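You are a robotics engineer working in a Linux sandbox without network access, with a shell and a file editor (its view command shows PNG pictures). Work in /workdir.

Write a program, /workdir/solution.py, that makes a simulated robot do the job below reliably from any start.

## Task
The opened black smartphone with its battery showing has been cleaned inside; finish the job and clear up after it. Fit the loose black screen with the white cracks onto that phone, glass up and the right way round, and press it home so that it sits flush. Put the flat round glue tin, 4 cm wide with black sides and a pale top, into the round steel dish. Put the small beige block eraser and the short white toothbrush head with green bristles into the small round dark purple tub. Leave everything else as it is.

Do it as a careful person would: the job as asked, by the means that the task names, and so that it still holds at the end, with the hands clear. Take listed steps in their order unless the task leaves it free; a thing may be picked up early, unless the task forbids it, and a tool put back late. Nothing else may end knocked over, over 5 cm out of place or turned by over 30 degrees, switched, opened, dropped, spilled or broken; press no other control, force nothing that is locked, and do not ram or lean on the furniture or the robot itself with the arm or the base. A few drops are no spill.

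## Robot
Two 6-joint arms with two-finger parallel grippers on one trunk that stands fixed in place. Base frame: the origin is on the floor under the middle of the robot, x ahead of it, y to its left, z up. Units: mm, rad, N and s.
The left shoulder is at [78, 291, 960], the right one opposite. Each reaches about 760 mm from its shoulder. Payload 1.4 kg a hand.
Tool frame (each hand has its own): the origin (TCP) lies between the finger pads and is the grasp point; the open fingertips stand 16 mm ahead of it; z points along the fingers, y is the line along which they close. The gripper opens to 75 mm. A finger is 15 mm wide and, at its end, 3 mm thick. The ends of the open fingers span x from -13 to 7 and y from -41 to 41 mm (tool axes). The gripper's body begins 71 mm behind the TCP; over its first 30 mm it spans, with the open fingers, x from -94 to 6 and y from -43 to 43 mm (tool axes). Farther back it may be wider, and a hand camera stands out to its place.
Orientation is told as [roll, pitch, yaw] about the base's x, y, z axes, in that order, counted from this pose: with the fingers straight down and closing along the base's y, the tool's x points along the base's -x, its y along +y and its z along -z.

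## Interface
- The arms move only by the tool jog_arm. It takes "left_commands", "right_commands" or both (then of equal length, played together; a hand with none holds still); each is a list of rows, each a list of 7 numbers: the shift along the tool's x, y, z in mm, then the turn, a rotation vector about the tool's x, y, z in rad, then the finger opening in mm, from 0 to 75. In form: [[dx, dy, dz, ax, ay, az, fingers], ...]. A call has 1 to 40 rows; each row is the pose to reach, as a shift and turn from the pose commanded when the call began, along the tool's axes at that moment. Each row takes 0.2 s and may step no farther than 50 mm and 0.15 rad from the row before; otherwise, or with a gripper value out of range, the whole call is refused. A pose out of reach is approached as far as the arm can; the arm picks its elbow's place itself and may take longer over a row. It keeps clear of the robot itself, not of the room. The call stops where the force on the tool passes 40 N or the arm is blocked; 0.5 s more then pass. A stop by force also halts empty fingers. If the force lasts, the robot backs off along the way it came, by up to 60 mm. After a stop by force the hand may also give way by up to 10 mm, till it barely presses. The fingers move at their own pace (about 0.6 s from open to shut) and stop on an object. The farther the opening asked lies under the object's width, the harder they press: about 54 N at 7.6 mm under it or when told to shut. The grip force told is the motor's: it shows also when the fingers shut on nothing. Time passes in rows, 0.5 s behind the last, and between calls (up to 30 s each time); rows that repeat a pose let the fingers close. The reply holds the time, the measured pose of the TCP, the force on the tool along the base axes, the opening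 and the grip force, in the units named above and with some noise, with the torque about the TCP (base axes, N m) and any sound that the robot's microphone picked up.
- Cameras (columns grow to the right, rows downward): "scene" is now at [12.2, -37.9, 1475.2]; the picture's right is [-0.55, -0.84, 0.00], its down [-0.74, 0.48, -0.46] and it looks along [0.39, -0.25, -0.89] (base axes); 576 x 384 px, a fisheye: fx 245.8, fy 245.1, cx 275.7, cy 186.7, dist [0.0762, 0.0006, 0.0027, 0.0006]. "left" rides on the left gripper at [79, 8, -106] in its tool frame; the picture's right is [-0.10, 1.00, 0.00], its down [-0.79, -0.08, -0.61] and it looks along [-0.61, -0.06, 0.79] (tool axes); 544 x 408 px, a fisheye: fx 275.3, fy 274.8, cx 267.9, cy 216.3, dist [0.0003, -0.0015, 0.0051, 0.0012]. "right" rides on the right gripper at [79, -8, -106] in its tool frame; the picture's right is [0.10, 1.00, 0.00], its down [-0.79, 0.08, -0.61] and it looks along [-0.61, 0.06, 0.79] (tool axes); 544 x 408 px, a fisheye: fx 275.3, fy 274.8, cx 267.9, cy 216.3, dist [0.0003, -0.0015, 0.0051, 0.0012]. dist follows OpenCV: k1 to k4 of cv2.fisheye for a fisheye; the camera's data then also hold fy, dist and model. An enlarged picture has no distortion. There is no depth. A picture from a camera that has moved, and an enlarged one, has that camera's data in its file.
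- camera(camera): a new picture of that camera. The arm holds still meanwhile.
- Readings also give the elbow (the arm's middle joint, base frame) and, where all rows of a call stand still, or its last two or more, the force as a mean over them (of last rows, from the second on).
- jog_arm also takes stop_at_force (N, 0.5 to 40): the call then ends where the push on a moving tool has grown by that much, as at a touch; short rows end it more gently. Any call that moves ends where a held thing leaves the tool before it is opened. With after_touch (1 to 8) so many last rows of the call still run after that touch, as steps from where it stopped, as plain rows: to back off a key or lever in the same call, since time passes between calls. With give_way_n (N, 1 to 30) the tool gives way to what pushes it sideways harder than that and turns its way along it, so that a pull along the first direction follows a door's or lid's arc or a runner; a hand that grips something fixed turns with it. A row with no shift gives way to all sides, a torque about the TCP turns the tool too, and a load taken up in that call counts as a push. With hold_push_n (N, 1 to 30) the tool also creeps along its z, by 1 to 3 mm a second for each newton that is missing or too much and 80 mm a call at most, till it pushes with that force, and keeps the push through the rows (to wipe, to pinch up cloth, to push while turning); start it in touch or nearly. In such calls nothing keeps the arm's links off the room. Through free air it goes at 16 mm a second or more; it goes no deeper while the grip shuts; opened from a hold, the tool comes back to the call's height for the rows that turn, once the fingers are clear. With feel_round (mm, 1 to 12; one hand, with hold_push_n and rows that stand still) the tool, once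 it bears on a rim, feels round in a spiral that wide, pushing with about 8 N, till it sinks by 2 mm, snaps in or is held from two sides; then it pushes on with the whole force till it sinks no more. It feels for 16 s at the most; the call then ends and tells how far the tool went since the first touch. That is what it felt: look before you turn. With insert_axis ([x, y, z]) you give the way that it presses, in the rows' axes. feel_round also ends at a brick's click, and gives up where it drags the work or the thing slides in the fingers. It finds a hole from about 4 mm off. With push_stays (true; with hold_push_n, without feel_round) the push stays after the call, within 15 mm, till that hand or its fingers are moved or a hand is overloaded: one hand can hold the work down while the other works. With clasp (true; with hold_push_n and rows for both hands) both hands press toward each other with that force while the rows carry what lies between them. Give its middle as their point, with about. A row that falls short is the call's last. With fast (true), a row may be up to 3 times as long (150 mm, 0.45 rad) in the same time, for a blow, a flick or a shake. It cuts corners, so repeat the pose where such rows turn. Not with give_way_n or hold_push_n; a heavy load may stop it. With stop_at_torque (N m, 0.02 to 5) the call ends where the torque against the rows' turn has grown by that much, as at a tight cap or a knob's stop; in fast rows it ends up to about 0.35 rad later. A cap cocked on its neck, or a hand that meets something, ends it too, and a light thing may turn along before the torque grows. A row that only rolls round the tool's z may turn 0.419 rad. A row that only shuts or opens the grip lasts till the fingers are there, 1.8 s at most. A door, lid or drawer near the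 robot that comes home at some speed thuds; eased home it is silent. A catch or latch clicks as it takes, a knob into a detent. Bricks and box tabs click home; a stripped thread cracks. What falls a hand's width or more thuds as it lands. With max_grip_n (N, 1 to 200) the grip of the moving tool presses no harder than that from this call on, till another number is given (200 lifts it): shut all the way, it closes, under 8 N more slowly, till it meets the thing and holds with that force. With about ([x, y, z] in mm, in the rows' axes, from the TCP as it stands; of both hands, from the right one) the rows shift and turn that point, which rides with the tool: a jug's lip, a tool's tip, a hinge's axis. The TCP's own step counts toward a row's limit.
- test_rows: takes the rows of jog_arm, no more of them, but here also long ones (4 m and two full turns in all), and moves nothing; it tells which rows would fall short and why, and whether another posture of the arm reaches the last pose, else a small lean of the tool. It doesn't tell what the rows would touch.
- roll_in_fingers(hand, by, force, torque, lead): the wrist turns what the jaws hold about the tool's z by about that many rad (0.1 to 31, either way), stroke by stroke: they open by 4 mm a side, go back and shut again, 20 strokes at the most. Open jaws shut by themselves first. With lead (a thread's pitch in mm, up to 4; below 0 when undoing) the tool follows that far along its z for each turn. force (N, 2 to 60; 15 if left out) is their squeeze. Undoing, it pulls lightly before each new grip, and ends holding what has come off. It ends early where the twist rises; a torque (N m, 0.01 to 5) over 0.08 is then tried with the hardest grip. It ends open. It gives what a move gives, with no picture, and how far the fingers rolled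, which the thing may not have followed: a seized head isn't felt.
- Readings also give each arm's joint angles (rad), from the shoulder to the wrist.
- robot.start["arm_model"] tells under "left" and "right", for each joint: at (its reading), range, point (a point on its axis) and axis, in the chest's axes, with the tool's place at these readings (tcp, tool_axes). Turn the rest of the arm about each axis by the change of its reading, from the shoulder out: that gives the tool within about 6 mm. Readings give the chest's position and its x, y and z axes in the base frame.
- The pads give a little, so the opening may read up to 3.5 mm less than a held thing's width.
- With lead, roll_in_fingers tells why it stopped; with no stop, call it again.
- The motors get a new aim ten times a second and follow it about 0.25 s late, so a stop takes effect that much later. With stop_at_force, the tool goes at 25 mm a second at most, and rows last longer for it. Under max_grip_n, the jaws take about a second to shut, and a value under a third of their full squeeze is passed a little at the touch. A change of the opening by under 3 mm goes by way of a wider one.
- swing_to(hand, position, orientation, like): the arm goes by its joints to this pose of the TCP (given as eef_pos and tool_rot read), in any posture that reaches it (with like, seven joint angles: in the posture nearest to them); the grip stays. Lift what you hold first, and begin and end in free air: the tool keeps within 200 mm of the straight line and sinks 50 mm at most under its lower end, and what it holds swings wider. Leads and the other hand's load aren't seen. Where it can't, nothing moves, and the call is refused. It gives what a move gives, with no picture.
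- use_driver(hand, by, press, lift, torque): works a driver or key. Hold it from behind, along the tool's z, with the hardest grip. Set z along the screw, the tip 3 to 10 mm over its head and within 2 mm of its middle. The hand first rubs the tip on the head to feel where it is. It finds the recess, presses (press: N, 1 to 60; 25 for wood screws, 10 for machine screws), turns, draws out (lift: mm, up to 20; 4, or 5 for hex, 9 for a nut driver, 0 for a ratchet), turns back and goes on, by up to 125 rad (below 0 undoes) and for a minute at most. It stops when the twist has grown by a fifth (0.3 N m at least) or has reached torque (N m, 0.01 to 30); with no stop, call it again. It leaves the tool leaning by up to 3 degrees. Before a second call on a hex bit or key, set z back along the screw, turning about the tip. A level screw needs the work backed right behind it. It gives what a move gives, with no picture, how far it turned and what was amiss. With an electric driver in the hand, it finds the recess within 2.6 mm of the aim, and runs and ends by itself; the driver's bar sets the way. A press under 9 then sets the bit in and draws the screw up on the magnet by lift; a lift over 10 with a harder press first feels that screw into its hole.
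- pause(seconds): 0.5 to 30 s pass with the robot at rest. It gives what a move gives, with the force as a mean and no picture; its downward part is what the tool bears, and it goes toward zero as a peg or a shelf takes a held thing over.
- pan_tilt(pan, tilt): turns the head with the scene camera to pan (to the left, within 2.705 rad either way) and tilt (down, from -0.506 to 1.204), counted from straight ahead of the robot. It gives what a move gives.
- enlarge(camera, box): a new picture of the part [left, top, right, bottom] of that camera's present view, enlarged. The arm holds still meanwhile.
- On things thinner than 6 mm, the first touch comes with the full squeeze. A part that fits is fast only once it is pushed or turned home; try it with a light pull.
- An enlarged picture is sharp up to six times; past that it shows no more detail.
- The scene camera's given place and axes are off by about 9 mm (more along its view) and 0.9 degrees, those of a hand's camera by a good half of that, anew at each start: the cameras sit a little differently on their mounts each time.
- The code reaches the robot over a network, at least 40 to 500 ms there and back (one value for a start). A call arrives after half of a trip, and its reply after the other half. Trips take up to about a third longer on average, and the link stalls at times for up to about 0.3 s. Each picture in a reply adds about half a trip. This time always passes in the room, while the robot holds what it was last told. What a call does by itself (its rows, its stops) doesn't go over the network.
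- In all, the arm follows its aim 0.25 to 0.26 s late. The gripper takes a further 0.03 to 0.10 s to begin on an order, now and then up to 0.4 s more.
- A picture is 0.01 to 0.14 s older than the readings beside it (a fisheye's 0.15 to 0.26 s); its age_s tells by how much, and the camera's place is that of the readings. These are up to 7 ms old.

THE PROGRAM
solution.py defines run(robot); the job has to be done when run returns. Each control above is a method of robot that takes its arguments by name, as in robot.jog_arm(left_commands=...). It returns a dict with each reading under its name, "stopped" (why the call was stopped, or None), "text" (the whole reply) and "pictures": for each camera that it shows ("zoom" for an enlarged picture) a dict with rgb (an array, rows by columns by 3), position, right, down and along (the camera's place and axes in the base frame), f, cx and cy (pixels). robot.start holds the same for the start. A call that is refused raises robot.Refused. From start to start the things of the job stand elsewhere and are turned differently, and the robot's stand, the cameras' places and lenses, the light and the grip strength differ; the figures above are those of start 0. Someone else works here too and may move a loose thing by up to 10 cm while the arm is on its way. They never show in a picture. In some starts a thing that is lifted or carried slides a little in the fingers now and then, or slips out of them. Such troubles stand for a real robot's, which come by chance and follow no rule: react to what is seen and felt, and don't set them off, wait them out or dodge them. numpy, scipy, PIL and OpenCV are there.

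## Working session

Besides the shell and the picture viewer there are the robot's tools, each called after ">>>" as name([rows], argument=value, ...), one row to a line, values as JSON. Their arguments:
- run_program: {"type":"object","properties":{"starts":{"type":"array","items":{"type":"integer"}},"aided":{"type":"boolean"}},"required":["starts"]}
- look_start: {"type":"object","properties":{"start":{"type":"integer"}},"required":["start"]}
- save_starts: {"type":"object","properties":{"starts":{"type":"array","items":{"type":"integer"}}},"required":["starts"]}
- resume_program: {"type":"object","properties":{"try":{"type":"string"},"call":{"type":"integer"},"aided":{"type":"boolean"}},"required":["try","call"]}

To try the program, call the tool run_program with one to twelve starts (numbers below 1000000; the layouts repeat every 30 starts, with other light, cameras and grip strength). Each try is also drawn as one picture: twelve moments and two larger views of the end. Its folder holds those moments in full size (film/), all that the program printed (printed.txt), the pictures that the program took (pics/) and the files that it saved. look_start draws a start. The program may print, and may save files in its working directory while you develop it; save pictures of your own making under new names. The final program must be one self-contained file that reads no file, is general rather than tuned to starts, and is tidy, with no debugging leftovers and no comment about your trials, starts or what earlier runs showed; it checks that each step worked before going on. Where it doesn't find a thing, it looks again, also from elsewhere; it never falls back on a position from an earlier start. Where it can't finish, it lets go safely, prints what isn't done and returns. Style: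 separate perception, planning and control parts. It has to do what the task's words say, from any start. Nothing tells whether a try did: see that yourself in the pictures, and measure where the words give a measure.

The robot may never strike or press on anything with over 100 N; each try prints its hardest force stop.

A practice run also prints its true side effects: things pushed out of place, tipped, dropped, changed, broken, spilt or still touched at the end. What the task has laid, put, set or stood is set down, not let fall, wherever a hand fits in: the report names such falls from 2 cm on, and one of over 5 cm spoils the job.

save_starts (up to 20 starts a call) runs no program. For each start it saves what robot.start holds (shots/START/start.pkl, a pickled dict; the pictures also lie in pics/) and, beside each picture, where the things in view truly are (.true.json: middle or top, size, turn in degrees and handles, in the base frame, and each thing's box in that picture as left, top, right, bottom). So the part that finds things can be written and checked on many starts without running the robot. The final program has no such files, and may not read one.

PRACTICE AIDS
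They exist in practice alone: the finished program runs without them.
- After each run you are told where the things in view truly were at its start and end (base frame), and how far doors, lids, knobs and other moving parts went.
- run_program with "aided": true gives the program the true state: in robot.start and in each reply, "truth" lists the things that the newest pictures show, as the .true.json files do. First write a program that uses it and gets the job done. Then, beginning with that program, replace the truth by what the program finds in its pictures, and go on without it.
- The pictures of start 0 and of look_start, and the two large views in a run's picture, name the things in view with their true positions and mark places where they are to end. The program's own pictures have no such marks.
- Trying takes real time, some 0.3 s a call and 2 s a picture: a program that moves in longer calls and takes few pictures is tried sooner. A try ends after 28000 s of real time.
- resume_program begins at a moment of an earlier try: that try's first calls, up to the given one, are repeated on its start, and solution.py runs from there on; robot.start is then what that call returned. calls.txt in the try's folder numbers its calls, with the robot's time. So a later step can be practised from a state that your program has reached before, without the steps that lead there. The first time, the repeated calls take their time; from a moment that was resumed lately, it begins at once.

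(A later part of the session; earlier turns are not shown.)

```bash
cd /workdir && cat parts/p4_find.py parts/p5_arm.py
```

```text
# ======================================================================
# Perception: finding the things of the job
# ======================================================================

PHONE_SIZE, PHONE_TOP = (157.8, 72.35), MAT + 7
SCREEN_SIZE, SCREEN_TOP = (155.8, 70.2), MAT + 3.3
TIN_WIDTH, TIN_LID, TIN_HEIGHT = 42.0, 38.5, 11.0
TUB_RADIUS, TUB_FLOOR, TUB_RIM = 33.0, MAT + 5, MAT + 34
DISH_RADIUS, DISH_FLOOR, DISH_RIM = 74.5, MAT + 21, MAT + 49
ERASER_WIDTH, ERASER_HEIGHT = 24.0, 9.0
BRUSH_LENGTH, BRUSH_NECK = 63.0, 7.0
HOLDERS = {"tin": "dish", "eraser": "tub", "brush": "tub"}
RADII = {"dish": DISH_RADIUS, "tub": TUB_RADIUS}

SLABS = (SCREEN_SIZE, 9.0), (PHONE_SIZE, 10.0)
SLAB_OUTLINES = SCREEN_OUTLINE, PHONE_OUTLINE = [Outline.rectangle(*size, corner) for size, corner in SLABS]
SLIDING, TUMBLING = np.array([8, 8, 1e-3, 1e-5, 1e-5, 1e-5]), np.array([8, 8, 8, 0.2, 0.2, 1e-5])


def ramp(values, low, high):
    return np.clip((values - low) / (high - low), 0, 1).astype(np.float32)


def disc_kernel(size):
    return cv2.getStructuringElement(cv2.MORPH_ELLIPSE, (size, size))


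def colour_cast(views):
    """The colour of grey things and the brightness of the mat in some views."""
    pixels = np.vstack([view.rgb[::3, ::3][view.usable[::3, ::3] > 0] for view in views]).astype(float)
    high, low = pixels.max(axis=1), pixels.min(axis=1)
    grey = pixels[(high - low < 0.22 * high) & (high > 45) & (high < 240)]
    tint = np.median(grey / grey.mean(axis=1, keepdims=True), axis=0) if len(grey) > 200 else np.ones(3)
    mat = pixels[pixels[:, 0] < 0.55 * pixels[:, 1], 1]
    return tint * (np.percentile(mat, 65) if len(mat) > 200 else 150.0)


class Tones(Plan):
    """A plan that tells, from 0 to 1, how much each spot looks like each material."""

    def __init__(self, views, centre, half, z, grain):
        super().__init__(views, centre, half, z, grain)
        rgb = self.rgb / colour_cast(views)
        red, green, blue = np.moveaxis(rgb / (rgb.max(axis=2, keepdims=True) + 0.12), 2, 0)
        self.value = rgb.mean(axis=2).astype(np.float32)
        self.bench = ramp(blue - red, 0.2, 0.38)
        self.dark = ramp(self.value, 0.55, 0.35)
        self.pale = ramp(self.value, 0.65, 0.9) * ramp(blue - red, 0.25, 0.12)
        self.purple = ramp((red + blue) / 2 - green, 0.02, 0.07) * self.dark
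        self.green = ramp(green - np.maximum(red, blue), 0.01, 0.09)
        self.orange = ramp(red - blue, 0.25, 0.4) * ramp(red - green, 0.08, 0.18)
        yellow = (red + green) / 2 - blue
        self.beige = (ramp(yellow, 0.02, 0.06) * ramp(yellow, 0.34, 0.24) * ramp(np.abs(red - green), 0.13, 0.07)
                      * ramp(self.value, 0.25, 0.4))
        self.glare = ramp(self.rgb[..., 1], 220, 240) * (1 - self.bench)
        fine = np.log(self.value + 0.15)
        self.busy = ramp(np.abs(cv2.GaussianBlur(fine, (0, 0), 0.6 / grain) - cv2.GaussianBlur(fine, (0, 0), 1.8 / grain)), 0.02, 0.06)

    def mean(self, tone, shape, frame):
        """The mean of a tone over a shape that lies at a pose."""
        local = apply(inverse(frame), self.points)
        inside = shape(local[..., 0], local[..., 1]) & self.seen
        return float(tone[inside].mean()) if inside.any() else 0.0

    def search(self, parts, size, yaws=(0.0,), count=1):
        """The poses at which most of each (tone, shape) part shows that tone, best first, with their scores."""
        steps = np.arange(-int(size / self.grain), int(size / self.grain) + 1) * self.grain
        x, y = np.meshgrid(steps, steps)
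        seen = self.seen.astype(np.float32)
        tones = [tone * seen + 0.4 * (1 - seen) for tone, _ in parts]
        best, best_yaw = np.zeros(seen.shape, np.float32), np.zeros(seen.shape)
        for yaw in yaws:
            score = 1.0
            for tone, (_, shape) in zip(tones, parts):
                kernel = shape(x * np.cos(yaw) + y * np.sin(yaw), y * np.cos(yaw) - x * np.sin(yaw)).astype(np.float32)
                score = score * cv2.filter2D(tone, -1, kernel / kernel.sum(), borderType=cv2.BORDER_REPLICATE)
            best_yaw[score > best] = yaw
            best = np.maximum(best, score)
        found = []
        for _ in range(count):
            v, u = np.unravel_index(np.argmax(best), best.shape)
            found.append((level(*self.places((u, v)), best_yaw[v, u]), float(best[v, u])))
            cv2.circle(best, (int(u), int(v)), int(0.4 * size / self.grain), 0, -1)
        return found


def ring(inner, outer):
    return lambda x, y: (np.hypot(x, y) >= inner) & (np.hypot(x, y) <= outer)


def arc(inner, outer, quarter):
    return lambda x, y: ring(inner, outer)(x, y) & (np.abs(wrap(np.arctan2(y, x) - quarter * np.pi / 2)) <= np.pi / 4)


def patch(back, front, right, left):
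    return lambda x, y: (x >= back) & (x <= front) & (y >= right) & (y <= left)


def border(size, inner, outer):
    """A band along the edge of a rectangle with round corners; distances count outward."""
    def shape(x, y):
        distance = box_distance(x, y, size[0] - 18, size[1] - 18) - 9
        return (distance >= inner) & (distance <= outer)
    return shape


def box_distance(x, y, length, width):
    x, y = np.abs(x) - length / 2, np.abs(y) - width / 2
    return np.hypot(np.maximum(x, 0), np.maximum(y, 0)) + np.minimum(np.maximum(x, y), 0)


def corners(frame, size):
    return apply(frame, [(a * size[0] / 2, b * size[1] / 2, 0) for a in (-1, 1) for b in (-1, 1)])


def laid_flat(frame, z):
    return level(*frame[:2, 3], z, yaw_of(frame))


def slab_kind(views, frame):
    """Tells the opened phone from the cracked screen, and turns the pose so that x points to its top end."""
    tones = Tones(views, frame[:3, 3], 90, frame[2, 3], 0.6)
    if tones.mean(tones.bench, border(SCREEN_SIZE, -5, -2), frame) > 0.22:
        return None, frame
    flipped = frame @ level(0, 0, 0, np.pi)
    left, right = (tones.mean(tones.busy, patch(-62, 62, 6, 28), f) for f in (frame, flipped))
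    if min(left, right) > 0.3:
        low, high = (tones.mean(tones.orange, patch(-75, -50, -32, 32), f) for f in (frame, flipped))
        return "phone" if max(low, high) > 0.02 else None, frame if low > high else flipped
    cracked = max(left, right) > max(0.1, 6 * min(left, right))
    return "screen" if cracked else None, frame if left > right else flipped


def far_sides(outline, frame, views):
    """The part of a phone's outline whose side wall is turned away from the cameras."""
    eye = apply(inverse(frame), views[0].pose[:3, 3])
    return outline.where(outline.outward @ eye < 0.25 * eye[2])


def find_slabs(views, centre, half, height_error=2.0):
    """The opened phone and the cracked screen, by name, as far as they show."""
    tones = Tones(views, centre, half, PHONE_TOP - 2, 1.5)
    parts = [(1 - tones.bench, border(SCREEN_SIZE, -4, 0)), (1 - tones.bench, border(SCREEN_SIZE, -40, -4)),
             (tones.bench, border(SCREEN_SIZE, 1, 5))]
    found = {}
    for frame, score in tones.search(parts, 92, np.radians(np.arange(0, 180, 3)), 5):
        kind, frame = slab_kind(views, frame)
        if kind is None or kind in found or score < 0.35:
            continue
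        outline = far_sides(PHONE_OUTLINE if kind == "phone" else SCREEN_OUTLINE, frame, views)
        frame, share = fit_outline([(view, outline) for view in views], frame,
                                   np.array([5, 5, height_error, 0.004, 0.004, 0.05]), (6, 3, 1.5, 1.5), cyanness)
        KEEP('slab', kind, score, share)  #dbg
        if share > 0.7:
            found[kind] = frame
    return found


def find_screen_on(views, phone):
    """The screen's rough pose where it covers some of the phone, or None."""
    tones = Tones(views, phone[:3, 3], 190, PHONE_TOP + 1, 1.5)
    under = border(PHONE_SIZE, -np.inf, 2)(*np.moveaxis(apply(inverse(phone), tones.points), 2, 0)[:2])
    parts = [(1 - tones.bench, border(SCREEN_SIZE, -4, 0)), (1 - tones.bench, border(SCREEN_SIZE, -40, -4)),
             (np.maximum(tones.bench, 0.9 * under).astype(np.float32), border(SCREEN_SIZE, 1, 5))]
    for frame, score in tones.search(parts, 92, np.radians(np.arange(0, 180, 3)), 4):
        kind, frame = slab_kind(views, frame)
        if kind == "screen" and score > 0.35:
            return frame
    return None


def beyond(frame, slab, eye, rays):
    """How far rays from an eye pass outside of the top face of the screen or the phone."""
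    (length, width), corner = slab
    eye, rays = apply(inverse(frame), eye), rays @ frame[:3, :3]
    x, y, _ = (eye - rays * eye[2] / rays[:, 2:]).T
    return box_distance(x, y, length - 2 * corner, width - 2 * corner) - corner


def fit_pair(views, frames, spreads, reaches):
    """Fits the poses of the screen and the phone to their joint silhouette, in views from one place.

    Returns the two poses, and for each the share of its own part of the silhouette that was found;
    that share is nought if its ends are missing.
    """
    change, eye = np.zeros(12), views[0].pose[:3, 3]
    moved = lambda twelve: [frames[0] @ step(twelve[:6]), frames[1] @ step(twelve[6:])]
    gaps = lambda twelve, rays: np.array([beyond(frame, slab, eye, rays) for frame, slab in zip(moved(twelve), SLABS)])
    for reach in reaches:
        edges = [(view, find_edges(view, outline, frame, reach, cyanness))
                 for frame, outline in zip(moved(change), SLAB_OUTLINES) for view in views]
        rays = np.vstack([view.rays(edge.pixels) @ view.pose[:3, :3].T for view, edge in edges])
        scale, noise, seen, found = (np.concatenate([getattr(edge, name) for _, edge in edges])
                                     for name in ("scale", "noise", "seen", "found"))
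        if found.sum() < 12:
            return frames, [0.0, 0.0]
        change = robust_fit(lambda x: gaps(x, rays[found]).min(axis=0) * (scale / noise)[found], change, np.ravel(spreads))
    owner = np.repeat([0, 1], [len(views) * len(outline.points) for outline in SLAB_OUTLINES])
    expected = np.vstack([apply(frame, outline.points) - eye for frame, outline in zip(moved(change), SLAB_OUTLINES) for _ in views])
    exposed = seen & (gaps(change, expected).max(axis=0) > 0.3) & (gaps(change, expected).min(axis=0) > -0.01)
    agrees = found & (np.abs(gaps(change, rays).min(axis=0)) * scale < 1.5)
    at_end = np.concatenate([np.abs(outline.outward[:, 0]) > 0.9 for outline in SLAB_OUTLINES for _ in views])
    share = lambda part: np.sum(agrees & part) / max(part.sum(), 12)
    parts = [exposed & (owner == i) for i in (0, 1)]
    return moved(change), [share(part) * ((part & at_end).sum() < 20 or share(part & at_end) > 0.3) for part in parts]


def lid_search(views, centre, half, z):
    """The best level pose for the tin's lid, a pale disc in a thin dark ring; its score; and the edges of pale blobs."""
    tones = Tones(views, centre, half, z, 0.8)
    brightest = cv2.dilate(cv2.GaussianBlur(tones.value, (0, 0), 0.8), np.ones((9, 9)))
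    shade = ramp(1 - tones.value / (brightest + 0.01), 0.15, 0.4)
    lid = ramp(tones.value, 0.5, 0.75) * (1 - tones.bench) * (1 - shade)
    parts = [(lid, ring(0, 13)), (lid, ring(14, 18))] + [(shade, arc(19.7, 21.1, k)) for k in range(4)]
    blobs = cv2.morphologyEx((lid > 0.5).astype(np.uint8), cv2.MORPH_OPEN, disc_kernel(15))
    edges = [tones.places(edge[::3, 0]) for edge in cv2.findContours(blobs, cv2.RETR_LIST, cv2.CHAIN_APPROX_NONE)[0]
             if 450 < cv2.contourArea(edge) * tones.grain ** 2 < 2400]
    return *tones.search(parts, 24)[0], edges


def disc_behind(eye, points, radius):
    """The pose of the disc whose edge, seen from an eye, passes through some points."""
    start = pose(None, points.mean(axis=0))
    slab = (2 * radius, 2 * radius), radius
    return start @ step(robust_fit(lambda six: 2 * beyond(start @ step(six), slab, eye, points - eye), np.zeros(6), TUMBLING))


def find_tin(views, centre, half, z):
    """The tin's lid, at the height z unless it is clearly slanted or raised."""
    eye, found = views[0].pose[:3, 3], []
    level_lid, _, edges = lid_search(views, centre, half, z)
    lid = [(view, Outline.ellipse(TIN_LID, TIN_LID, 64)) for view in views]
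    for frame in [level_lid] + [disc_behind(eye, edge, TIN_LID / 2 - 0.4) for edge in edges]:
        frame = fit_outline(lid, frame, TUMBLING, (3, 1.5, 1), lambda colours: -brightness(colours))[0]
        found.append((frame, lid_search([view.counted_from(frame) for view in views], (0, 0), 30, 0)[1]))
    frame, score = max(found, key=lambda option: option[1])
    if np.linalg.norm(frame[2, :2]) < 0.1:
        frame = pose(None, frame[:3, 3])
    lowest = z + TIN_WIDTH / 2 * np.linalg.norm(frame[2, :2])
    return slid(frame, eye, lowest) if frame[2, 3] < lowest + 0.035 * np.linalg.norm(frame[:3, 3] - eye) else frame, score


def find_tub(views, centre, half, z):
    """The middle of the tub's rim."""
    tones = Tones(views, centre, half, z, 1.0)
    parts = [(tones.purple, ring(29, 32.5)), (1 - tones.purple, ring(33.5, 37)), (1 - tones.bench, ring(0, 29))]
    frame, score = tones.search(parts, 40)[0]
    rim = far_sides(Outline.ellipse(2 * TUB_RADIUS, 2 * TUB_RADIUS), frame, views)
    return fit_outline([(view, rim) for view in views], frame, SLIDING, (7, 3, 1.5), cyanness)[0], score


def find_dish(views, centre, half, z):
    """The middle of the dish's rim."""
    tones = Tones(views, centre, half, z, 1.0)
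    steel = 1 - tones.bench
    parts = [(steel, ring(DISH_RADIUS - 7, DISH_RADIUS - 1)), (steel, ring(0, DISH_RADIUS - 7)),
             (1 - steel, ring(DISH_RADIUS + 1, DISH_RADIUS + 6)), (tones.busy, ring(DISH_RADIUS - 2, DISH_RADIUS + 1))]
    return tones.search(parts, DISH_RADIUS + 8)[0]


def find_eraser(views, centre, half, z):
    """The middle of the eraser's top: a beige blob that ends on all sides; near a known place it may be washed out."""
    tones = Tones(views, centre, half, z, 0.8)
    beige = np.maximum(tones.beige, tones.glare) if np.max(half) < 50 else tones.beige
    disc = disc_kernel(13)
    solid = cv2.morphologyEx(cv2.GaussianBlur(beige, (0, 0), 0.8), cv2.MORPH_OPEN, disc)
    parts = [(solid, ring(0, 6)), (solid, ring(6, 10)), (0.5 + 0.5 * tones.bench, ring(15, 22))]
    frame, score = tones.search(parts + [(1 - solid, arc(17, 21, k)) for k in range(4)], 24)[0]
    lit = ramp(tones.value / (tones.mean(tones.value, ring(0, 5), frame) + 0.01), 0.65, 0.8)
    top = cv2.morphologyEx(np.minimum(solid, cv2.GaussianBlur(lit, (0, 0), 1.0)), cv2.MORPH_OPEN, disc)
    for _ in range(3):
        weight = (ramp(top, 0.2, 0.5) + 1e-6) * (np.linalg.norm(tones.points - frame[:3, 3], axis=-1) < 17)
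        frame = pose(None, np.tensordot(weight, tones.points, 2) / weight.sum())
    KEEP('etop', np.dstack([tones.rgb, 255 * top]) if np.max(half) < 100 else None)  #dbg
    return frame, score


def find_brush(views, centre, half, z):
    """The middle of the brush; the pose's x runs from the neck's end to the bristles."""
    yaws = np.radians(np.arange(0, 360, 10))
    for grain in (1.2, 0.5):
        tones = Tones(views, centre, half, z, grain)
        beside = lambda x, y: patch(-27, -2, 4.5, 8)(x, np.abs(y))
        parts = [(tones.pale, patch(-27, 3, -2.8, 2.8)), (1 - tones.pale, beside),
                 (tones.green, patch(9, 28, -6.5, 6.5)), (1 - tones.pale, patch(-35, -30, -3, 3))]
        frame, score = tones.search(parts, 38, yaws)[0]
        centre, half, yaws = frame[:3, 3], 45, yaw_of(frame) + np.radians(np.arange(-8, 9, 2))
    return frame, score


FINDERS = {"tin": (find_tin, MAT + TIN_HEIGHT, 0.3), "eraser": (find_eraser, MAT + ERASER_HEIGHT, 0.3),
           "brush": (find_brush, MAT + BRUSH_NECK / 2, 0.35), "tub": (find_tub, TUB_RIM, 0.25),
           "dish": (find_dish, DISH_RIM, 0.17)}


def find(name, views, centre, half, z=None):
    """The pose of a thing within half of centre, or None; z is the height to expect, if not its usual one."""
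    finder, usual, least = FINDERS[name]
    frame, score = finder(views, centre, half, usual if z is None else z)
    KEEP('find', name, frame, score)  #dbg
    return frame if score > least else None


def triangulate(frame, eye, other, other_eye, noise):
    """Sets a sighting's height right by another one; noise is its error along the thing, across it and in height.

    Returns the new pose, and by how many times their error the two sightings still differ.
    """
    slope, other_slope = ((f[:3, 3] - e) / (f[2, 3] - e[2]) for f, e in ((frame, eye), (other, other_eye)))
    shift = slid(other, other_eye, frame[2, 3])[:3, 3] - frame[:3, 3]
    parallax, gap = ((frame[:3, :3].T @ v)[:2] / noise[:2] for v in (slope - other_slope, shift))
    rise = np.clip(parallax @ gap / (parallax @ parallax + noise[2] ** -2), -3, 16)
    return slid(frame, eye, frame[2, 3] + rise), float(np.linalg.norm(gap - rise * parallax))


def bare(view, frame, radius):
    """The share of a disc round a pose that shows nothing but the mat."""
    tones = Tones([view], frame[:3, 3], radius + 4, frame[2, 3], 1.0)
    SAY('bare', round(tones.mean(tones.bench, ring(0, radius), frame), 2))  #dbg
    return tones.mean(tones.bench, ring(0, radius), frame)


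def shows_inside(views, name, holder):
    """Whether a thing shows inside the dish or the tub whose rim is at the pose holder."""
    if name == "tin":
        tin = find("tin", views, holder[:3, 3], DISH_RADIUS, DISH_FLOOR + TIN_HEIGHT)
        return tin is not None and apart(tin, holder) < DISH_RADIUS - TIN_WIDTH / 2
    tones = Tones(views, holder[:3, 3], TUB_RADIUS + 4, holder[2, 3], 0.6)
    tone, least = (tones.beige, 0.03) if name == "eraser" else (tones.green * ramp(tones.value, 0.15, 0.3), 0.01)
    share = tones.mean(cv2.morphologyEx(tone, cv2.MORPH_OPEN, np.ones((3, 3))), ring(0, TUB_RADIUS - 2), holder)
    KEEP('find', 'in_' + name, None, 10 * share)  #dbg
    return share > least


class Survey:
    """What the head's overview pictures, and any later looks from elsewhere, show of the bench."""

    CENTRE, HALF = (510, 0), (250, 330)

    def __init__(self, views):
        self.things, self.eyes, self.stowed = {}, {}, set()
        self.add(views)
        self.map = BenchMap(views, self.CENTRE, self.HALF)
        self.tones = Tones(views, self.CENTRE, self.HALF, CLUTTER, 1.0)

    def add(self, views):
        """Seeks the things that have not been found yet in views from one place."""
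        self.newest = views
        eye, slabs = views[0].pose[:3, 3], find_slabs(views, self.CENTRE, self.HALF)
        levels = {"phone": PHONE_TOP, "screen": SCREEN_TOP if "phone" in slabs else PHONE_TOP + 2}
        found = {name: slid(frame, eye, levels[name]) for name, frame in slabs.items()}
        found.update({name: find(name, views, self.CENTRE, self.HALF) for name in FINDERS if name not in self.things})
        for name, frame in found.items():
            if frame is not None and name not in self.things:
                self.things[name], self.eyes[name] = frame, eye
        self.stowed |= {name for name, holder in HOLDERS.items()
                        if holder in self.things and shows_inside(views, name, self.things[holder])}

    def lies_outside(self, name):
        """Whether a thing has been found on the bench, clear of its holder."""
        holder = HOLDERS[name]
        if name in self.stowed or not {name, holder} <= set(self.things):
            return False
        rim = self.things[holder]
        return apart(slid(self.things[name], self.eyes[name], rim[2, 3]), rim) > RADII[holder] - 5


# ======================================================================
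# Planning: the arm's reach
# ======================================================================

def damped_step(jacobian, miss, damping):
    return np.linalg.solve(jacobian.T @ jacobian + damping * np.eye(6), jacobian.T @ miss)


class Arm:
    """Kinematics of one arm, from the model that the robot gives at the start."""

    SHOULDER, ELBOW = 1, 2

    def __init__(self, start, side):
        model = start["arm_model"][side]
        self.used = [i for i, (low, high) in enumerate(model["range"]) if high > low]
        chest = pose(Rotation.from_matrix(np.array(start["chest axes"]).T).as_matrix(), start["chest position"])
        self.at = np.array(model["at"])[self.used]
        self.limits = np.array(model["range"])[self.used]
        self.points = apply(chest, np.array(model["point"])[self.used])
        axes = np.array(model["axis"])[self.used] @ chest[:3, :3].T
        self.axes = axes / np.linalg.norm(axes, axis=1, keepdims=True)
        self.tool = chest @ pose(Rotation.from_matrix(np.array(model["tool_axes"]).T).as_matrix(), model["tcp"])

    def adjusted(self, offsets, frame):
        """The arm with joints that read off by offsets, in a shifted frame; its elbow never stretches out."""
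        arm = copy.copy(self)
        arm.at, arm.tool = self.at - offsets, frame @ self.tool
        arm.points, arm.axes = apply(frame, self.points), self.axes @ frame[:3, :3].T
        arm.limits = self.limits.copy()
        arm.limits[self.ELBOW, 0] = 0.42
        return arm

    def _chain(self, joints):
        rotation, shift, axes, points = np.eye(3), np.zeros(3), [], []
        for axis, point, angle in zip(self.axes, self.points, joints - self.at):
            axes.append(rotation @ axis)
            points.append(rotation @ point + shift)
            rotation = rotation @ turn(axis * angle)
            shift = points[-1] - rotation @ point
        return pose(rotation, shift) @ self.tool, np.array(axes), np.array(points)

    def forward(self, joints):
        return self._chain(joints)[0]

    def jacobian(self, joints, lever):
        """The tool's pose, and how it shifts and turns (times lever) with each joint."""
        frame, axes, points = self._chain(joints)
        return frame, np.vstack([np.cross(axes, frame[:3, 3] - points).T, lever * axes.T])

    def solve(self, goal, seed=None, lever=200):
        """Joint angles for a tool pose, and how far they fall short of it in mm; a turn counts times lever."""
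        if seed is None:
            away = goal[:3, 3] - self.points[0]
            seed = [np.arctan2(away[1], away[0]) * self.axes[0, 2], 0.7, 1.3, 1.0, np.pi / 2, 0.0]
        joints, short = np.array(seed, float), np.inf
        for _ in range(40):
            frame, jacobian = self.jacobian(joints, lever)
            miss = np.r_[goal[:3, 3] - frame[:3, 3], lever * turn_vector(goal[:3, :3] @ frame[:3, :3].T)]
            short, before = np.linalg.norm(miss), short
            if short < 0.005 or abs(before - short) < 1e-3 * short:
                break
            change = damped_step(jacobian, miss, 16)
            stuck = np.where(change < 0, joints <= self.limits[:, 0], joints >= self.limits[:, 1])
            if stuck.any():
                change = damped_step(jacobian * ~stuck, miss, 16)
            joints = np.clip(joints + change * 0.4 / max(np.abs(change).max(), 0.4), *self.limits.T)
        return joints, short

    def margins(self, goal):
        """How far each joint stays from its ends at a pose, in rad; below 0 if the pose is out of reach."""
        joints, short = self.solve(goal)
        return np.minimum(joints - self.limits[:, 0], self.limits[:, 1] - joints) if short < 0.5 else np.full(6, -1.0)


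class Calibration:
    """Learns from sightings of the tool how an arm's readings and the map are off."""

    MIDDLE = pose(None, (500, 0, MAT))
    SPREAD = np.array([0.012, 0.012, 0.006, 0.06, 0.04, 0.05, 18, 12, 8, 0.008, 0.015, 0.008])
    NOISE = np.array([1.3, 1.3, 1.0, 0.005, 0.005, 0.005])

    def __init__(self, nominal):
        self.nominal, self.fixes, self.errors = nominal, [], np.zeros(12)
        self.arm = self._arm(self.errors)

    def _arm(self, errors):
        return self.nominal.adjusted(errors[:6], self.MIDDLE @ step(errors[6:]) @ inverse(self.MIDDLE))

    def _misses(self, errors):
        arm, misses = self._arm(errors), [errors / self.SPREAD]
        for joints, tool in self.fixes:
            frame = arm.forward(joints)
            misses.append(np.r_[tool[:3, 3] - frame[:3, 3], turn_vector(tool[:3, :3] @ frame[:3, :3].T)] / self.NOISE)
        return np.concatenate(misses)

    def add(self, joints, tool):
        self.fixes.append((joints, tool))
        self.errors = least_squares(self._misses, self.errors, x_scale=self.SPREAD, loss="soft_l1", f_scale=2.5).x
        self.arm = self._arm(self.errors)
```

```bash
cd /workdir && cat parts/p6_plan.py parts/p7_hand.py
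```

```text
# ======================================================================
# Planning: grips, releases and ways that keep clear of things
# ======================================================================

TOE, CAMERA = np.array([6.0, 0.0, 16.0]), np.array([79.0, 0.0, -106.0])


def grid(xs, ys, zs):
    return np.stack(np.meshgrid(xs, ys, zs), axis=-1).reshape(-1, 3)


def gripper_points(opening):
    """Points on the fingers, the gripper's body and its camera, in the tool's axes."""
    depths = np.array([16, 13, 10, 6, 2, -3, -8, -13, -19, -26, -35, -45])
    back = np.interp(-depths, [-z for _, z in FINGER_BACK], [x for x, _ in FINGER_BACK])
    thick = np.interp(-depths, [-z for _, z in FINGER_SIDE], [y for y, _ in FINGER_SIDE])
    parts = [grid([-94, -45, 6], [-43, 0, 43], [-71]), grid([66, 92], [-22, 0, 22], [-93, -119]), grid([25, 45], [-15, 15], [-95])]
    for side in (1, -1):
        for x, y in ((FINGER_FRONT, 0), (FINGER_FRONT, thick), (back, 1.5), ((back + FINGER_FRONT) / 2, 0.75 * thick)):
            parts.append(np.stack(np.broadcast_arrays(x, side * (opening / 2 + y), depths), axis=1))
    return np.vstack(parts)


class Obstacles:
    """What stands on the bench, as upright solids: a distance in the plan and a height for each."""

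    def __init__(self, survey, without):
        self.solids = {}
        for name, frame in survey.things.items():
            if name != without:
                self.put(name, frame)
        self.tones = survey.tones
        clutter = self.tones.bench < 0.5
        if without in survey.things:
            clutter &= self._shape(without, survey.things[without])(self.tones.points) > 4
        clutter = cv2.morphologyEx(clutter.astype(np.uint8), cv2.MORPH_OPEN, np.ones((3, 3)))
        self.free = cv2.distanceTransform(1 - clutter, cv2.DIST_L2, 3) * self.tones.grain

    def put(self, name, frame):
        top = {"phone": 2, "screen": 1, "brush": 10, "eraser": 6, "dish": 4}.get(name, 1)
        self.solids[name] = self._shape(name, frame), frame[2, 3] + top

    @staticmethod
    def _shape(name, frame):
        def outside(points):
            x, y, _ = np.moveaxis(apply(inverse(frame), points), -1, 0)
            if name in ("phone", "screen"):
                return box_distance(x, y, *PHONE_SIZE)
            if name == "brush":
                return np.minimum(box_distance(x, y, BRUSH_LENGTH, BRUSH_NECK), box_distance(x - 18, y, 30, 14))
            middle, half = {"tin": (0, TIN_WIDTH / 2), "eraser": (0, 15), "tub": (TUB_RADIUS - 1.5, 1.5),
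                            "dish": (DISH_RADIUS - 5, 6)}[name]
            return np.abs(np.hypot(x, y) - middle) - half
        return outside

    @staticmethod
    def _gap(beside, above):
        return np.hypot(np.maximum(beside, 0), np.maximum(above, 0)) + np.minimum(np.maximum(beside, above), 0)

    def clearance(self, points):
        """The least distance of points from the known things; the last axis but one lists the points."""
        gaps = [self._gap(shape(points), points[..., 2] - top).min(axis=-1) for shape, top in self.solids.values()]
        return np.min(gaps, axis=0) if gaps else np.full(points.shape[:-2], 50.0)

    def clutter_clearance(self, points):
        """The least distance of points from the small things that lie about, taken to be low."""
        u, v = self.tones.cells(points).T
        beside = map_coordinates(self.free, [v, u], order=1, mode="nearest")
        return float(self._gap(beside, points[:, 2] - MAT - 6).min())

    def lift(self, points, margin):
        """How far points have to be raised to pass over everything."""
        needs = [np.max((top + margin - points[:, 2])[shape(points) < 1.5 * margin], initial=0)
                 for shape, top in self.solids.values()]
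        return max([MAT + 8 + margin - points[:, 2].min(), 0] + needs)

    def way(self, start, goal, points, margin=9.0):
        """Poses that carry points, given in the tool's axes, low over the bench from start to goal."""
        count = int(distance(start, goal) / 12) + 2
        frames = [between(start, goal, part) for part in np.linspace(0, 1, count)]
        needs = np.array([self.lift(apply(frame, points), margin) for frame in frames])
        steps = np.abs(np.subtract.outer(np.arange(count), np.arange(count)))
        return [raised(frame, lift) for frame, lift in zip(frames, np.max(needs - 8 * steps, axis=1))]


@dataclass
class Item:
    """A small thing to put away. Its places count from the pose that its finder gives."""

    name: str
    body: np.ndarray      # points on its surface
    width: float          # across the grip
    opening: float        # of the fingers on their way down
    depth: float          # of the fingertips below its pose
    holds: tuple          # where along its x it may be gripped
    dip: float            # how far its far end is lowered to go into the holder
    span: float           # how far from its expected place a hand's camera seeks it
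    noise: tuple          # the finder's error along it, across it and in height

    @property
    def holder(self):
        return HOLDERS[self.name]


def drum(width, height):
    return np.vstack([Outline.ellipse(width, width, 16).points - [0, 0, z] for z in (0, height)])


BRUSH_BODY = np.vstack([grid(np.linspace(-31, 3, 8), [-3.5, 3.5], [-3.5, 3.5]), grid([7, 19, 31], [-6, 6], [-3.5, 9])])
ITEMS = [
    Item("tin", drum(TIN_WIDTH, TIN_HEIGHT), width=TIN_WIDTH, opening=55, depth=8.5, holds=(0,), dip=0.0,
         span=55, noise=(0.8, 0.8, 0.4)),
    Item("eraser", drum(ERASER_WIDTH + 3, ERASER_HEIGHT), width=ERASER_WIDTH, opening=33, depth=5.0, holds=(-3.5,),
         dip=0.0, span=45, noise=(0.5, 0.5, 4.0)),
    Item("brush", BRUSH_BODY, width=BRUSH_NECK, opening=18, depth=3.5, holds=(-2, -7), dip=0.62,
         span=55, noise=(2.5, 0.5, 4.0)),
]
HOLDER_DEPTHS = {"dish": DISH_RIM - DISH_FLOOR, "tub": TUB_RIM - TUB_FLOOR}
SPARE_OPENING = 9.0


@dataclass
class Transfer:
    """How one arm takes an item and sets it into its holder; the poses count from those things' places."""

    side: str
    place: np.ndarray
    deeper: float
    hold: float
    grip_yaw: float
    grip_tilt: float
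    release: np.ndarray
    merit: float


def grip_pose(item, frame, hold, yaw, tilt):
    """The tool's pose for a grip; yaw counts from the item's own, and the tool leans with a slanted item."""
    _, aside, up = turn([0, 0, -yaw_of(frame) - yaw]) @ frame[:3, 2]
    rotation = pointing(yaw_of(frame) + yaw, tilt, np.arctan2(-aside, up))
    overhang = (item.opening - item.width) / 2 + 3
    return raised(pose(rotation, apply(frame, [hold, 0, -item.depth]) - rotation @ TOE), overhang * abs(aside))


def look_height(tilt):
    """How far above a grip the hand hovers so that its camera looks down steeply enough."""
    ahead, _, height = pointing(0, tilt) @ (CAMERA - TOE)
    return max(26.0, 0.72 * abs(ahead) - height)


def outward(arm, frame):
    """The heading from an arm's shoulder to a pose."""
    away = frame[:3, 3] - arm.points[0]
    return float(np.arctan2(away[1], away[0]))


def reach_merit(arm, goal):
    """Rates a pose and the way up from it by the joints' margins; a nearly straight arm moves unsteadily."""
    margins = np.minimum(arm.margins(goal), arm.margins(raised(goal, 60)) + 0.05)
    if margins.min() < 0.07:
        return -np.inf
    return min(margins.min(), 0.25) / 0.25 - (max(0.36 - margins[Arm.ELBOW], 0) / 0.16) ** 2


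def best_grip(arm, item, frame, tilt, obstacles):
    """(merit, hold, yaw) of the best grip at a tilt."""
    ahead = outward(arm, frame) - yaw_of(frame)
    yaws = (0, np.pi) if item.dip else ahead + np.linspace(-1.2, 1.2, 13)
    fingers, options = gripper_points(item.opening), []
    for hold, yaw in itertools.product(item.holds, yaws):
        goal = grip_pose(item, frame, hold, yaw, tilt)
        points = apply(goal, fingers)
        clear = obstacles.clearance(points)
        sight_lines = np.linspace(apply(raised(goal, look_height(tilt)), CAMERA), apply(frame, item.body[item.body[:, 2] >= 0]), 14)[:-2]
        merit = (min(clear, 12) / 6 + min(obstacles.clutter_clearance(points), 5) / 5 - 0.6 * abs(wrap(yaw - ahead))
                 - 0.8 * (1 - np.cos(yaw + yaw_of(frame))) - 4 * abs(goal[2, 1])
                 + min(obstacles.clearance(sight_lines.reshape(-1, 3)), 10) / 3)
        options.append((merit - 8 * (clear < 1) if clear > -2.5 else -np.inf, hold, yaw))
    reachable = [(merit + reach_merit(arm, grip_pose(item, frame, hold, yaw, tilt)), hold, yaw)
                 for merit, hold, yaw in sorted(options, reverse=True)[:6] if merit > -np.inf]
    return max(reachable, default=(-np.inf, 0, 0))


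def best_release(arm, item, in_tool, holder, obstacles):
    """(merit, tool pose) of the best way to set down an item that has the pose in_tool in the tool's axes."""
    held, tilt = apply(in_tool, item.body), np.arctan2(-in_tool[0, 2], -in_tool[2, 2])
    points = np.vstack([gripper_points(item.width + SPARE_OPENING), held])
    span = 22 if item.holder == "dish" else 12
    best = (-np.inf, None)
    for turned, change in itertools.product((0, -0.4, 0.4), (0, 0.12) if item.dip else (0, 0.15, -0.15, 0.3, -0.3, 0.45)):
        yaw = outward(arm, holder) + turned
        rotation = pointing(yaw, tilt - item.dip + change)
        floor = holder[2, 3] - HOLDER_DEPTHS[item.holder] - (held @ rotation.T)[:, 2].min()
        offsets = grid(np.linspace(-span, span, 13), [0], [1.0, 4.0, 8.0, 12.0])
        middle = rotation @ (held.max(axis=0) + held.min(axis=0)) / 2
        places = np.r_[(holder[:3, 3] - middle)[:2], floor] + offsets @ turn([0, 0, yaw]).T
        clear = obstacles.clearance(places[:, None] + points @ rotation.T)
        wanted = -15 if item.holder == "dish" else 0
        merits = np.minimum(clear, 6) / 2 - offsets[:, 2] / 10 - np.abs(offsets[:, 0] - wanted) / 40
        choice = np.argmax(merits)
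        merit = merits[choice] - 5 * change ** 2 - abs(turned) - 4 * max(item.dip - tilt - 0.15, 0)
        if clear[choice] > 0.5 and merit + 1 > best[0]:
            goal = pose(rotation, places[choice])
            best = max(best, (merit + reach_merit(arm, goal), goal), key=lambda option: option[0])
    return best


def plan_transfer(arms, item, survey, obstacles, failed):
    """The best way to put an item away with either arm, or None.

    Ways like those that failed at the same place count less, and the fingers go deeper after them.
    """
    frame, holder = survey.things[item.name], survey.things[item.holder]
    failed, plans = [plan for plan in failed if apart(plan.place, frame) < 10], []
    for (side, arm), tilt in itertools.product(arms.items(), (0.2, 0.35, 0.5, 0.6, 0.7, 0.78)):
        merit, hold, yaw = best_grip(arm, item, frame, tilt, obstacles)
        if merit > -np.inf:
            more, release = best_release(arm, item, inverse(grip_pose(item, frame, hold, yaw, tilt)) @ frame, holder, obstacles)
            if more > -np.inf:
                merit += more - tilt - sum(plan.side == side and abs(plan.grip_tilt - tilt) < 0.05 for plan in failed)
                plans.append(Transfer(side, frame, min(len(failed), 2), hold, yaw, tilt, inverse(holder) @ release, merit))
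    return max(plans, key=lambda plan: plan.merit, default=None)


def over(frame, height, along=0.0, tilt=0.0):
    """The tool's pose with its fingertips at a height over a phone or screen, closing across it."""
    rotation = pointing(0, tilt)
    return frame @ pose(rotation, np.array([along, 0, height]) - rotation @ [6 * np.sign(tilt), 0, 16])


def plan_fitting(arms, screen, phone):
    """(side, end, tilt) for taking the screen to the phone; end turns their poses to the gripper's heading."""
    plans = []
    for tilt in (0.0, 0.2, 0.4):
        for (side, arm), yaw in itertools.product(arms.items(), (0, np.pi)):
            end = level(0, 0, 0, yaw)
            merit = min(reach_merit(arm, over(frame @ end, 0, tilt=tilt)) for frame in (screen, phone))
            if merit > -np.inf:
                ease = min(arm.margins(over(phone @ end, 0, tilt=tilt)).min(), 1)
                plans.append((merit + 0.1 * ease - 3 * tilt, (side, end, tilt)))
    return max(plans, key=lambda plan: plan[0], default=(0, None))[1]


def resting(screen, phone):
    """The pose in which the screen lies at its place in the plan: on the mat, on the phone, or leaning on it."""
    flat = laid_flat(screen, 0)
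    points = grid(np.linspace(-75, 75, 51), np.linspace(-33, 33, 34), [0])
    floor = np.where(box_distance(*apply(inverse(phone) @ flat, points).T[:2], *PHONE_SIZE) < 0, PHONE_TOP + 2, SCREEN_TOP)
    ahead, aside, height = linprog([0, 0, 1], -(points + [0, 0, 1]), -floor, bounds=(None, None)).x
    return flat @ pose(turn([aside, -ahead, 0]), (0, 0, height))


def lookouts(arm):
    """Poses high over the bench from which a hand's camera sees much of it."""
    side = np.sign(arm.points[0, 1])
    places = [pose(None, (x, side * y, MAT + 170)) for x, y in ((400, 140), (340, 40), (430, 250))]
    return [pose(pointing(0.6 * outward(arm, place)), place[:3, 3]) for place in places]


# ======================================================================
# Control: one hand
# ======================================================================

OPEN = 75.0


class Halted(Exception):
    """A step ended early, because something was in the way, had moved or was lost."""


# Pictures that make no sense can also end a step, by way of the fits.
TROUBLE = (Halted, ValueError, cv2.error)


class Hand:
    """Moves one hand in the map's frame, making up for its joints' friction and its readings' errors."""

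    SLACK = np.array([3.0, 12.0, 2.0, 1.0, 3.0, 5.0]) / 1000
    PARKED = np.array([0.0, -0.35, 1.40, 1.35, np.pi / 2, 0.0])

    def __init__(self, robot, side):
        self.robot, self.side = robot, side
        self.nominal = Arm(robot.start, side)
        self.calibration = Calibration(self.nominal)
        self.reply = robot.start
        self.opening = OPEN
        self.snaps = 0
        self.command, self.aim_known = self.joints(), True
        self.sag = np.zeros(6)
        self.shift, self.twist = np.zeros(3), np.eye(3)
        self.mount = inverse(self.reading()) @ View(robot.start["pictures"][side]).pose

    @property
    def arm(self):
        return self.calibration.arm

    def reading(self):
        rotation = Rotation.from_euler("xyz", self.reply[self.side + "_tool_rot"]).as_matrix() @ DOWN
        return pose(rotation, self.reply[self.side + "_eef_pos"])

    def joints(self):
        return self.nominal.solve(self.reading(), np.array(self.reply[self.side + "_joint angles"])[self.nominal.used])[0]

    def width(self):
        return self.reply[self.side + "_width"]

    def pose(self):
        """Where the tool is: the calibrated arm's pose, plus what the last sighting nearby added to that."""
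        modelled = self.arm.forward(self.joints())
        return pose(self.twist @ modelled[:3, :3], modelled[:3, 3] + self.shift)

    def as_modelled(self, goal):
        return pose(self.twist.T @ goal[:3, :3], goal[:3, 3] - self.shift)

    def is_at(self, tool):
        """Takes note of where the tool has been seen to be."""
        self.calibration.add(self.joints(), tool)
        modelled = self.arm.forward(self.joints())
        self.shift, self.twist = tool[:3, 3] - modelled[:3, 3], tool[:3, :3] @ modelled[:3, :3].T

    def leave_place(self):
        """Drops the part of the correction that holds only near the last sighting."""
        self.shift, self.twist = np.zeros(3), np.eye(3)

    def _call(self, control, **arguments):
        try:
            reply = control(**arguments)
        except self.robot.Refused as refusal:
            raise Halted(f"the robot refused: {refusal}") from refusal
        self.snaps += any("heard" in line and "snap" in line for line in reply["text"].splitlines())
        return reply

    def _play(self, commands, **options):
        """Sends joint commands as rows, one for each."""
        for first in range(0, len(commands), 40):
            part = commands[first:first + 40]
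            origin = inverse(self.nominal.forward(self.command))
            frames = [origin @ self.nominal.forward(joints) for joints in part]
            rows = [[*map(float, f[:3, 3]), *map(float, turn_vector(f[:3, :3])), float(self.opening)] for f in frames]
            self.reply = self._call(self.robot.jog_arm, **{self.side + "_commands": rows}, **options)
            self.command = part[-1]
            TRACE(self)  #dbg
            if self.reply["stopped"]:
                self.command, self.aim_known = self.joints() + self.sag, False
                raise Halted(str(self.reply["stopped"]))

    def _follow(self, path, learn=0.3, rest=3):
        """Runs along joint angles, leading each joint by its slack in the way that it turns, and lets them come to rest."""
        start = self.joints()
        way, commands = np.zeros(6), []
        for before, joints in zip([start] + path, path):
            way = np.clip(way + (joints - before) / 0.003, -1, 1)
            commands.append(np.clip(joints + self.sag + way * self.SLACK, *self.nominal.limits.T))
        self._play(self._in_rows(commands) + commands[-1:] * rest)
        self.sag += learn * np.clip(path[-1] - self.joints(), -0.01, 0.01)

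    def _in_rows(self, commands):
        """Fills in commands so that no row steps too far."""
        rows = []
        for before, after in zip([self.command] + commands, commands):
            gap = inverse(self.nominal.forward(before)) @ self.nominal.forward(after)
            count = 1 + int(max(np.linalg.norm(gap[:3, 3]) / 42, np.linalg.norm(turn_vector(gap[:3, :3])) / 0.125,
                                np.abs(after - before).max() / 0.1))
            rows += [before + (after - before) * (i + 1) / count for i in range(count)]
        return rows

    @staticmethod
    def _eased(count):
        return (1 - np.cos(np.pi * np.arange(1, count + 1) / count)) / 2

    def move(self, *goals, pace=25.0, learn=0.3, strict=True):
        """Goes straight from pose to pose, at about pace mm a row; unless strict, the tool may lean to get there."""
        frames = [self.as_modelled(goal) for goal in (self.pose(), *goals)]
        marks = np.cumsum([0] + [distance(a, b) + 1e-6 for a, b in zip(frames, frames[1:])])
        path, joints = [], self.joints()
        for mark in marks[-1] * self._eased(int(marks[-1] / pace) + 2):
            leg = min(np.searchsorted(marks, mark), len(goals)) - 1
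            part = (mark - marks[leg]) / (marks[leg + 1] - marks[leg])
            joints, short = self.arm.solve(between(frames[leg], frames[leg + 1], part), joints, 200 if strict else 20)
            if strict and short > 15:
                raise Halted("out of reach")
            path.append(joints)
        self._follow(path, learn)

    def rise(self, height, pace=8.0):
        self.move(raised(self.pose(), height), pace=pace, learn=0, strict=False)

    def miss(self, goal):
        """How far the tool is from a pose, as a shift and turn in the goal's axes."""
        gap = inverse(goal) @ self.pose()
        return np.r_[gap[:3, 3], turn_vector(gap[:3, :3])]

    def nudge(self, goal, learn=0.2, rows=1):
        """One small step towards a pose; the shoulder, which moves in jerks, is left still where that will do."""
        joints, goal = self.joints(), self.as_modelled(goal)
        frame, jacobian = self.arm.jacobian(joints, 60)
        miss = np.r_[goal[:3, 3] - frame[:3, 3], 60 * turn_vector(goal[:3, :3] @ frame[:3, :3].T)]
        change = damped_step(jacobian, miss, 1)
        if abs(change[Arm.SHOULDER]) < 0.008:
            jacobian[:, Arm.SHOULDER] = 0
            change = damped_step(jacobian, miss, 100)
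        self._follow([joints + change * (i + 1) / rows for i in range(rows)], learn, rest=2)

    def settle(self, goal, within=1.0, pace=25.0, tries=8):
        """Goes to a pose and corrects till the readings agree with it, within so many mm along each axis."""
        if np.linalg.norm(self.miss(goal) * [1, 1, 1, 150, 150, 150]) > 7:
            self.move(goal, pace=pace)
        for _ in range(tries):
            miss = np.abs(self.miss(goal))
            if np.all(miss[:3] < within) and np.all(miss[3:] < np.mean(within) / 60):
                return
            self.nudge(goal)

    def swing(self, *postures):
        """Goes by the joints through postures, in free air."""
        path, start = [], self.joints()
        for posture in postures:
            count = int(np.abs(posture - start).max() / 0.06) + 2
            path += [start + (posture - start) * part for part in self._eased(count)]
            start = posture
        self._follow(path)

    def fingers(self, opening, force=None, rows=3):
        self.opening = opening
        self._play([self.command] * rows, **({} if force is None else {"max_grip_n": force}))

    def holding(self):
        """Whether the fingers have stopped on something."""
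        return self.width() > self.opening + 2.5

    def still_holding(self):
        """The same, once the fingers have had time to close on what may be left between them."""
        self.fingers(self.opening, rows=5)
        return self.holding()

    def let_go(self):
        self.fingers(min(self.width() + SPARE_OPENING, OPEN), rows=4)

    def park(self):
        """Draws the hand up and back to its shoulder, then turns the arm straight ahead."""
        self.swing(np.r_[self.joints()[0], self.PARKED[1:]], self.PARKED)
        self.leave_place()
        if not self.aim_known:
            goal = self.nominal.forward(self.PARKED)
            self.reply = self._call(self.robot.swing_to, hand=self.side, position=goal[:3, 3].tolist(),
                                    orientation=Rotation.from_matrix(goal[:3, :3] @ DOWN).as_euler("xyz").tolist())
            self.command, self.aim_known, self.sag = self.PARKED, True, np.zeros(6)

    def withdraw(self):
        """Lets go, rises straight out of the work and parks; where the way is blocked, it rises higher first."""
        for clear in (85, 130, 180):
            try:
                if self.holding():
                    self.let_go()
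                height = MAT + clear - self.pose()[2, 3]
                if height > 0:
                    self.rise(height, pace=12)
                return self.park()
            except Halted as reason:
                print("The way back is blocked:", reason)

    def reach_out(self, goal):
        """Leaves the parked posture for a pose above the bench."""
        joints = self.arm.solve(goal)[0]
        self.swing(np.r_[joints[0], self.PARKED[1:]], joints)

    def picture(self, held=()):
        """A picture without the gripper and the thing whose points, in the tool's axes, are given."""
        return self._placed(self._call(self.robot.camera, camera=self.side)["pictures"][self.side], held)

    def located_picture(self, bench_map):
        """A picture from which the hand also learns where it truly is."""
        view = self.picture()
        camera = bench_map.locate(view, rough=not self.calibration.fixes)
        if camera is not None:
            self.is_at(camera @ inverse(self.mount))
            view.pose = camera
            SAY('  cal', self.side, np.degrees(self.calibration.errors[:6]), self.calibration.errors[6:9], 'left', self.shift)  #dbg
        return view

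    def enlarged(self, wide, points):
        """An enlarged picture of the part of a wide view that shows some points."""
        reply = self._call(self.robot.enlarge, camera=self.side, box=box_round(wide, points, 12))
        view = self._placed(reply["pictures"]["zoom"], ())
        view.pose = wide.pose
        return view

    def _placed(self, picture, held):
        view = View(picture)
        view.pose = self.pose() @ self.mount
        blank_gripper(view, self.mount, self.width())
        if len(held):
            blank(view, apply(inverse(self.mount), held), 1)
        return view

    def get_ready(self):
        """Draws back from wherever it starts, parks, and finds its camera's place."""
        drawn_back = self.pose()
        drawn_back[0, 3] = min(drawn_back[0, 3], 200)
        try:
            self.move(drawn_back)
        except Halted as reason:
            print("Could not draw back:", reason)
        self.withdraw()
        self.find_mount()

    def find_mount(self):
        """Finds where the camera sits on the hand from the outline of its fingers."""
        sightings = []
        for opening in (36.0, OPEN):
            self.fingers(opening, rows=4)
            view = View(self._call(self.robot.enlarge, camera=self.side, box=[150, 130, 390, 370])["pictures"]["zoom"])
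            view.pose = self.mount
            sightings.append((view, finger_outline(opening)))
        tool, share = fit_outline(sightings, np.eye(4), [5, 5, 5, 0.007, 0.007, 0.007], (14, 8, 4, 2, 1), brightness)
        self.mount = inverse(tool) @ self.mount
        KEEP('fing', self.side, sightings, share)  #dbg
        SAY('calib', round(share, 2), self.mount[:3, 3])  #dbg


def box_round(wide, points, margin):
    """The square part of a view that shows some points."""
    pixels = wide.project(points)
    height, width = wide.usable.shape
    half = min(np.ptp(pixels, axis=0).max() / 2 + margin, height / 2)
    u, v = np.clip((pixels.min(axis=0) + pixels.max(axis=0)) / 2, half, [width - half, height - half])
    return [int(u - half), int(v - half), int(u + half), int(v + half)]
```

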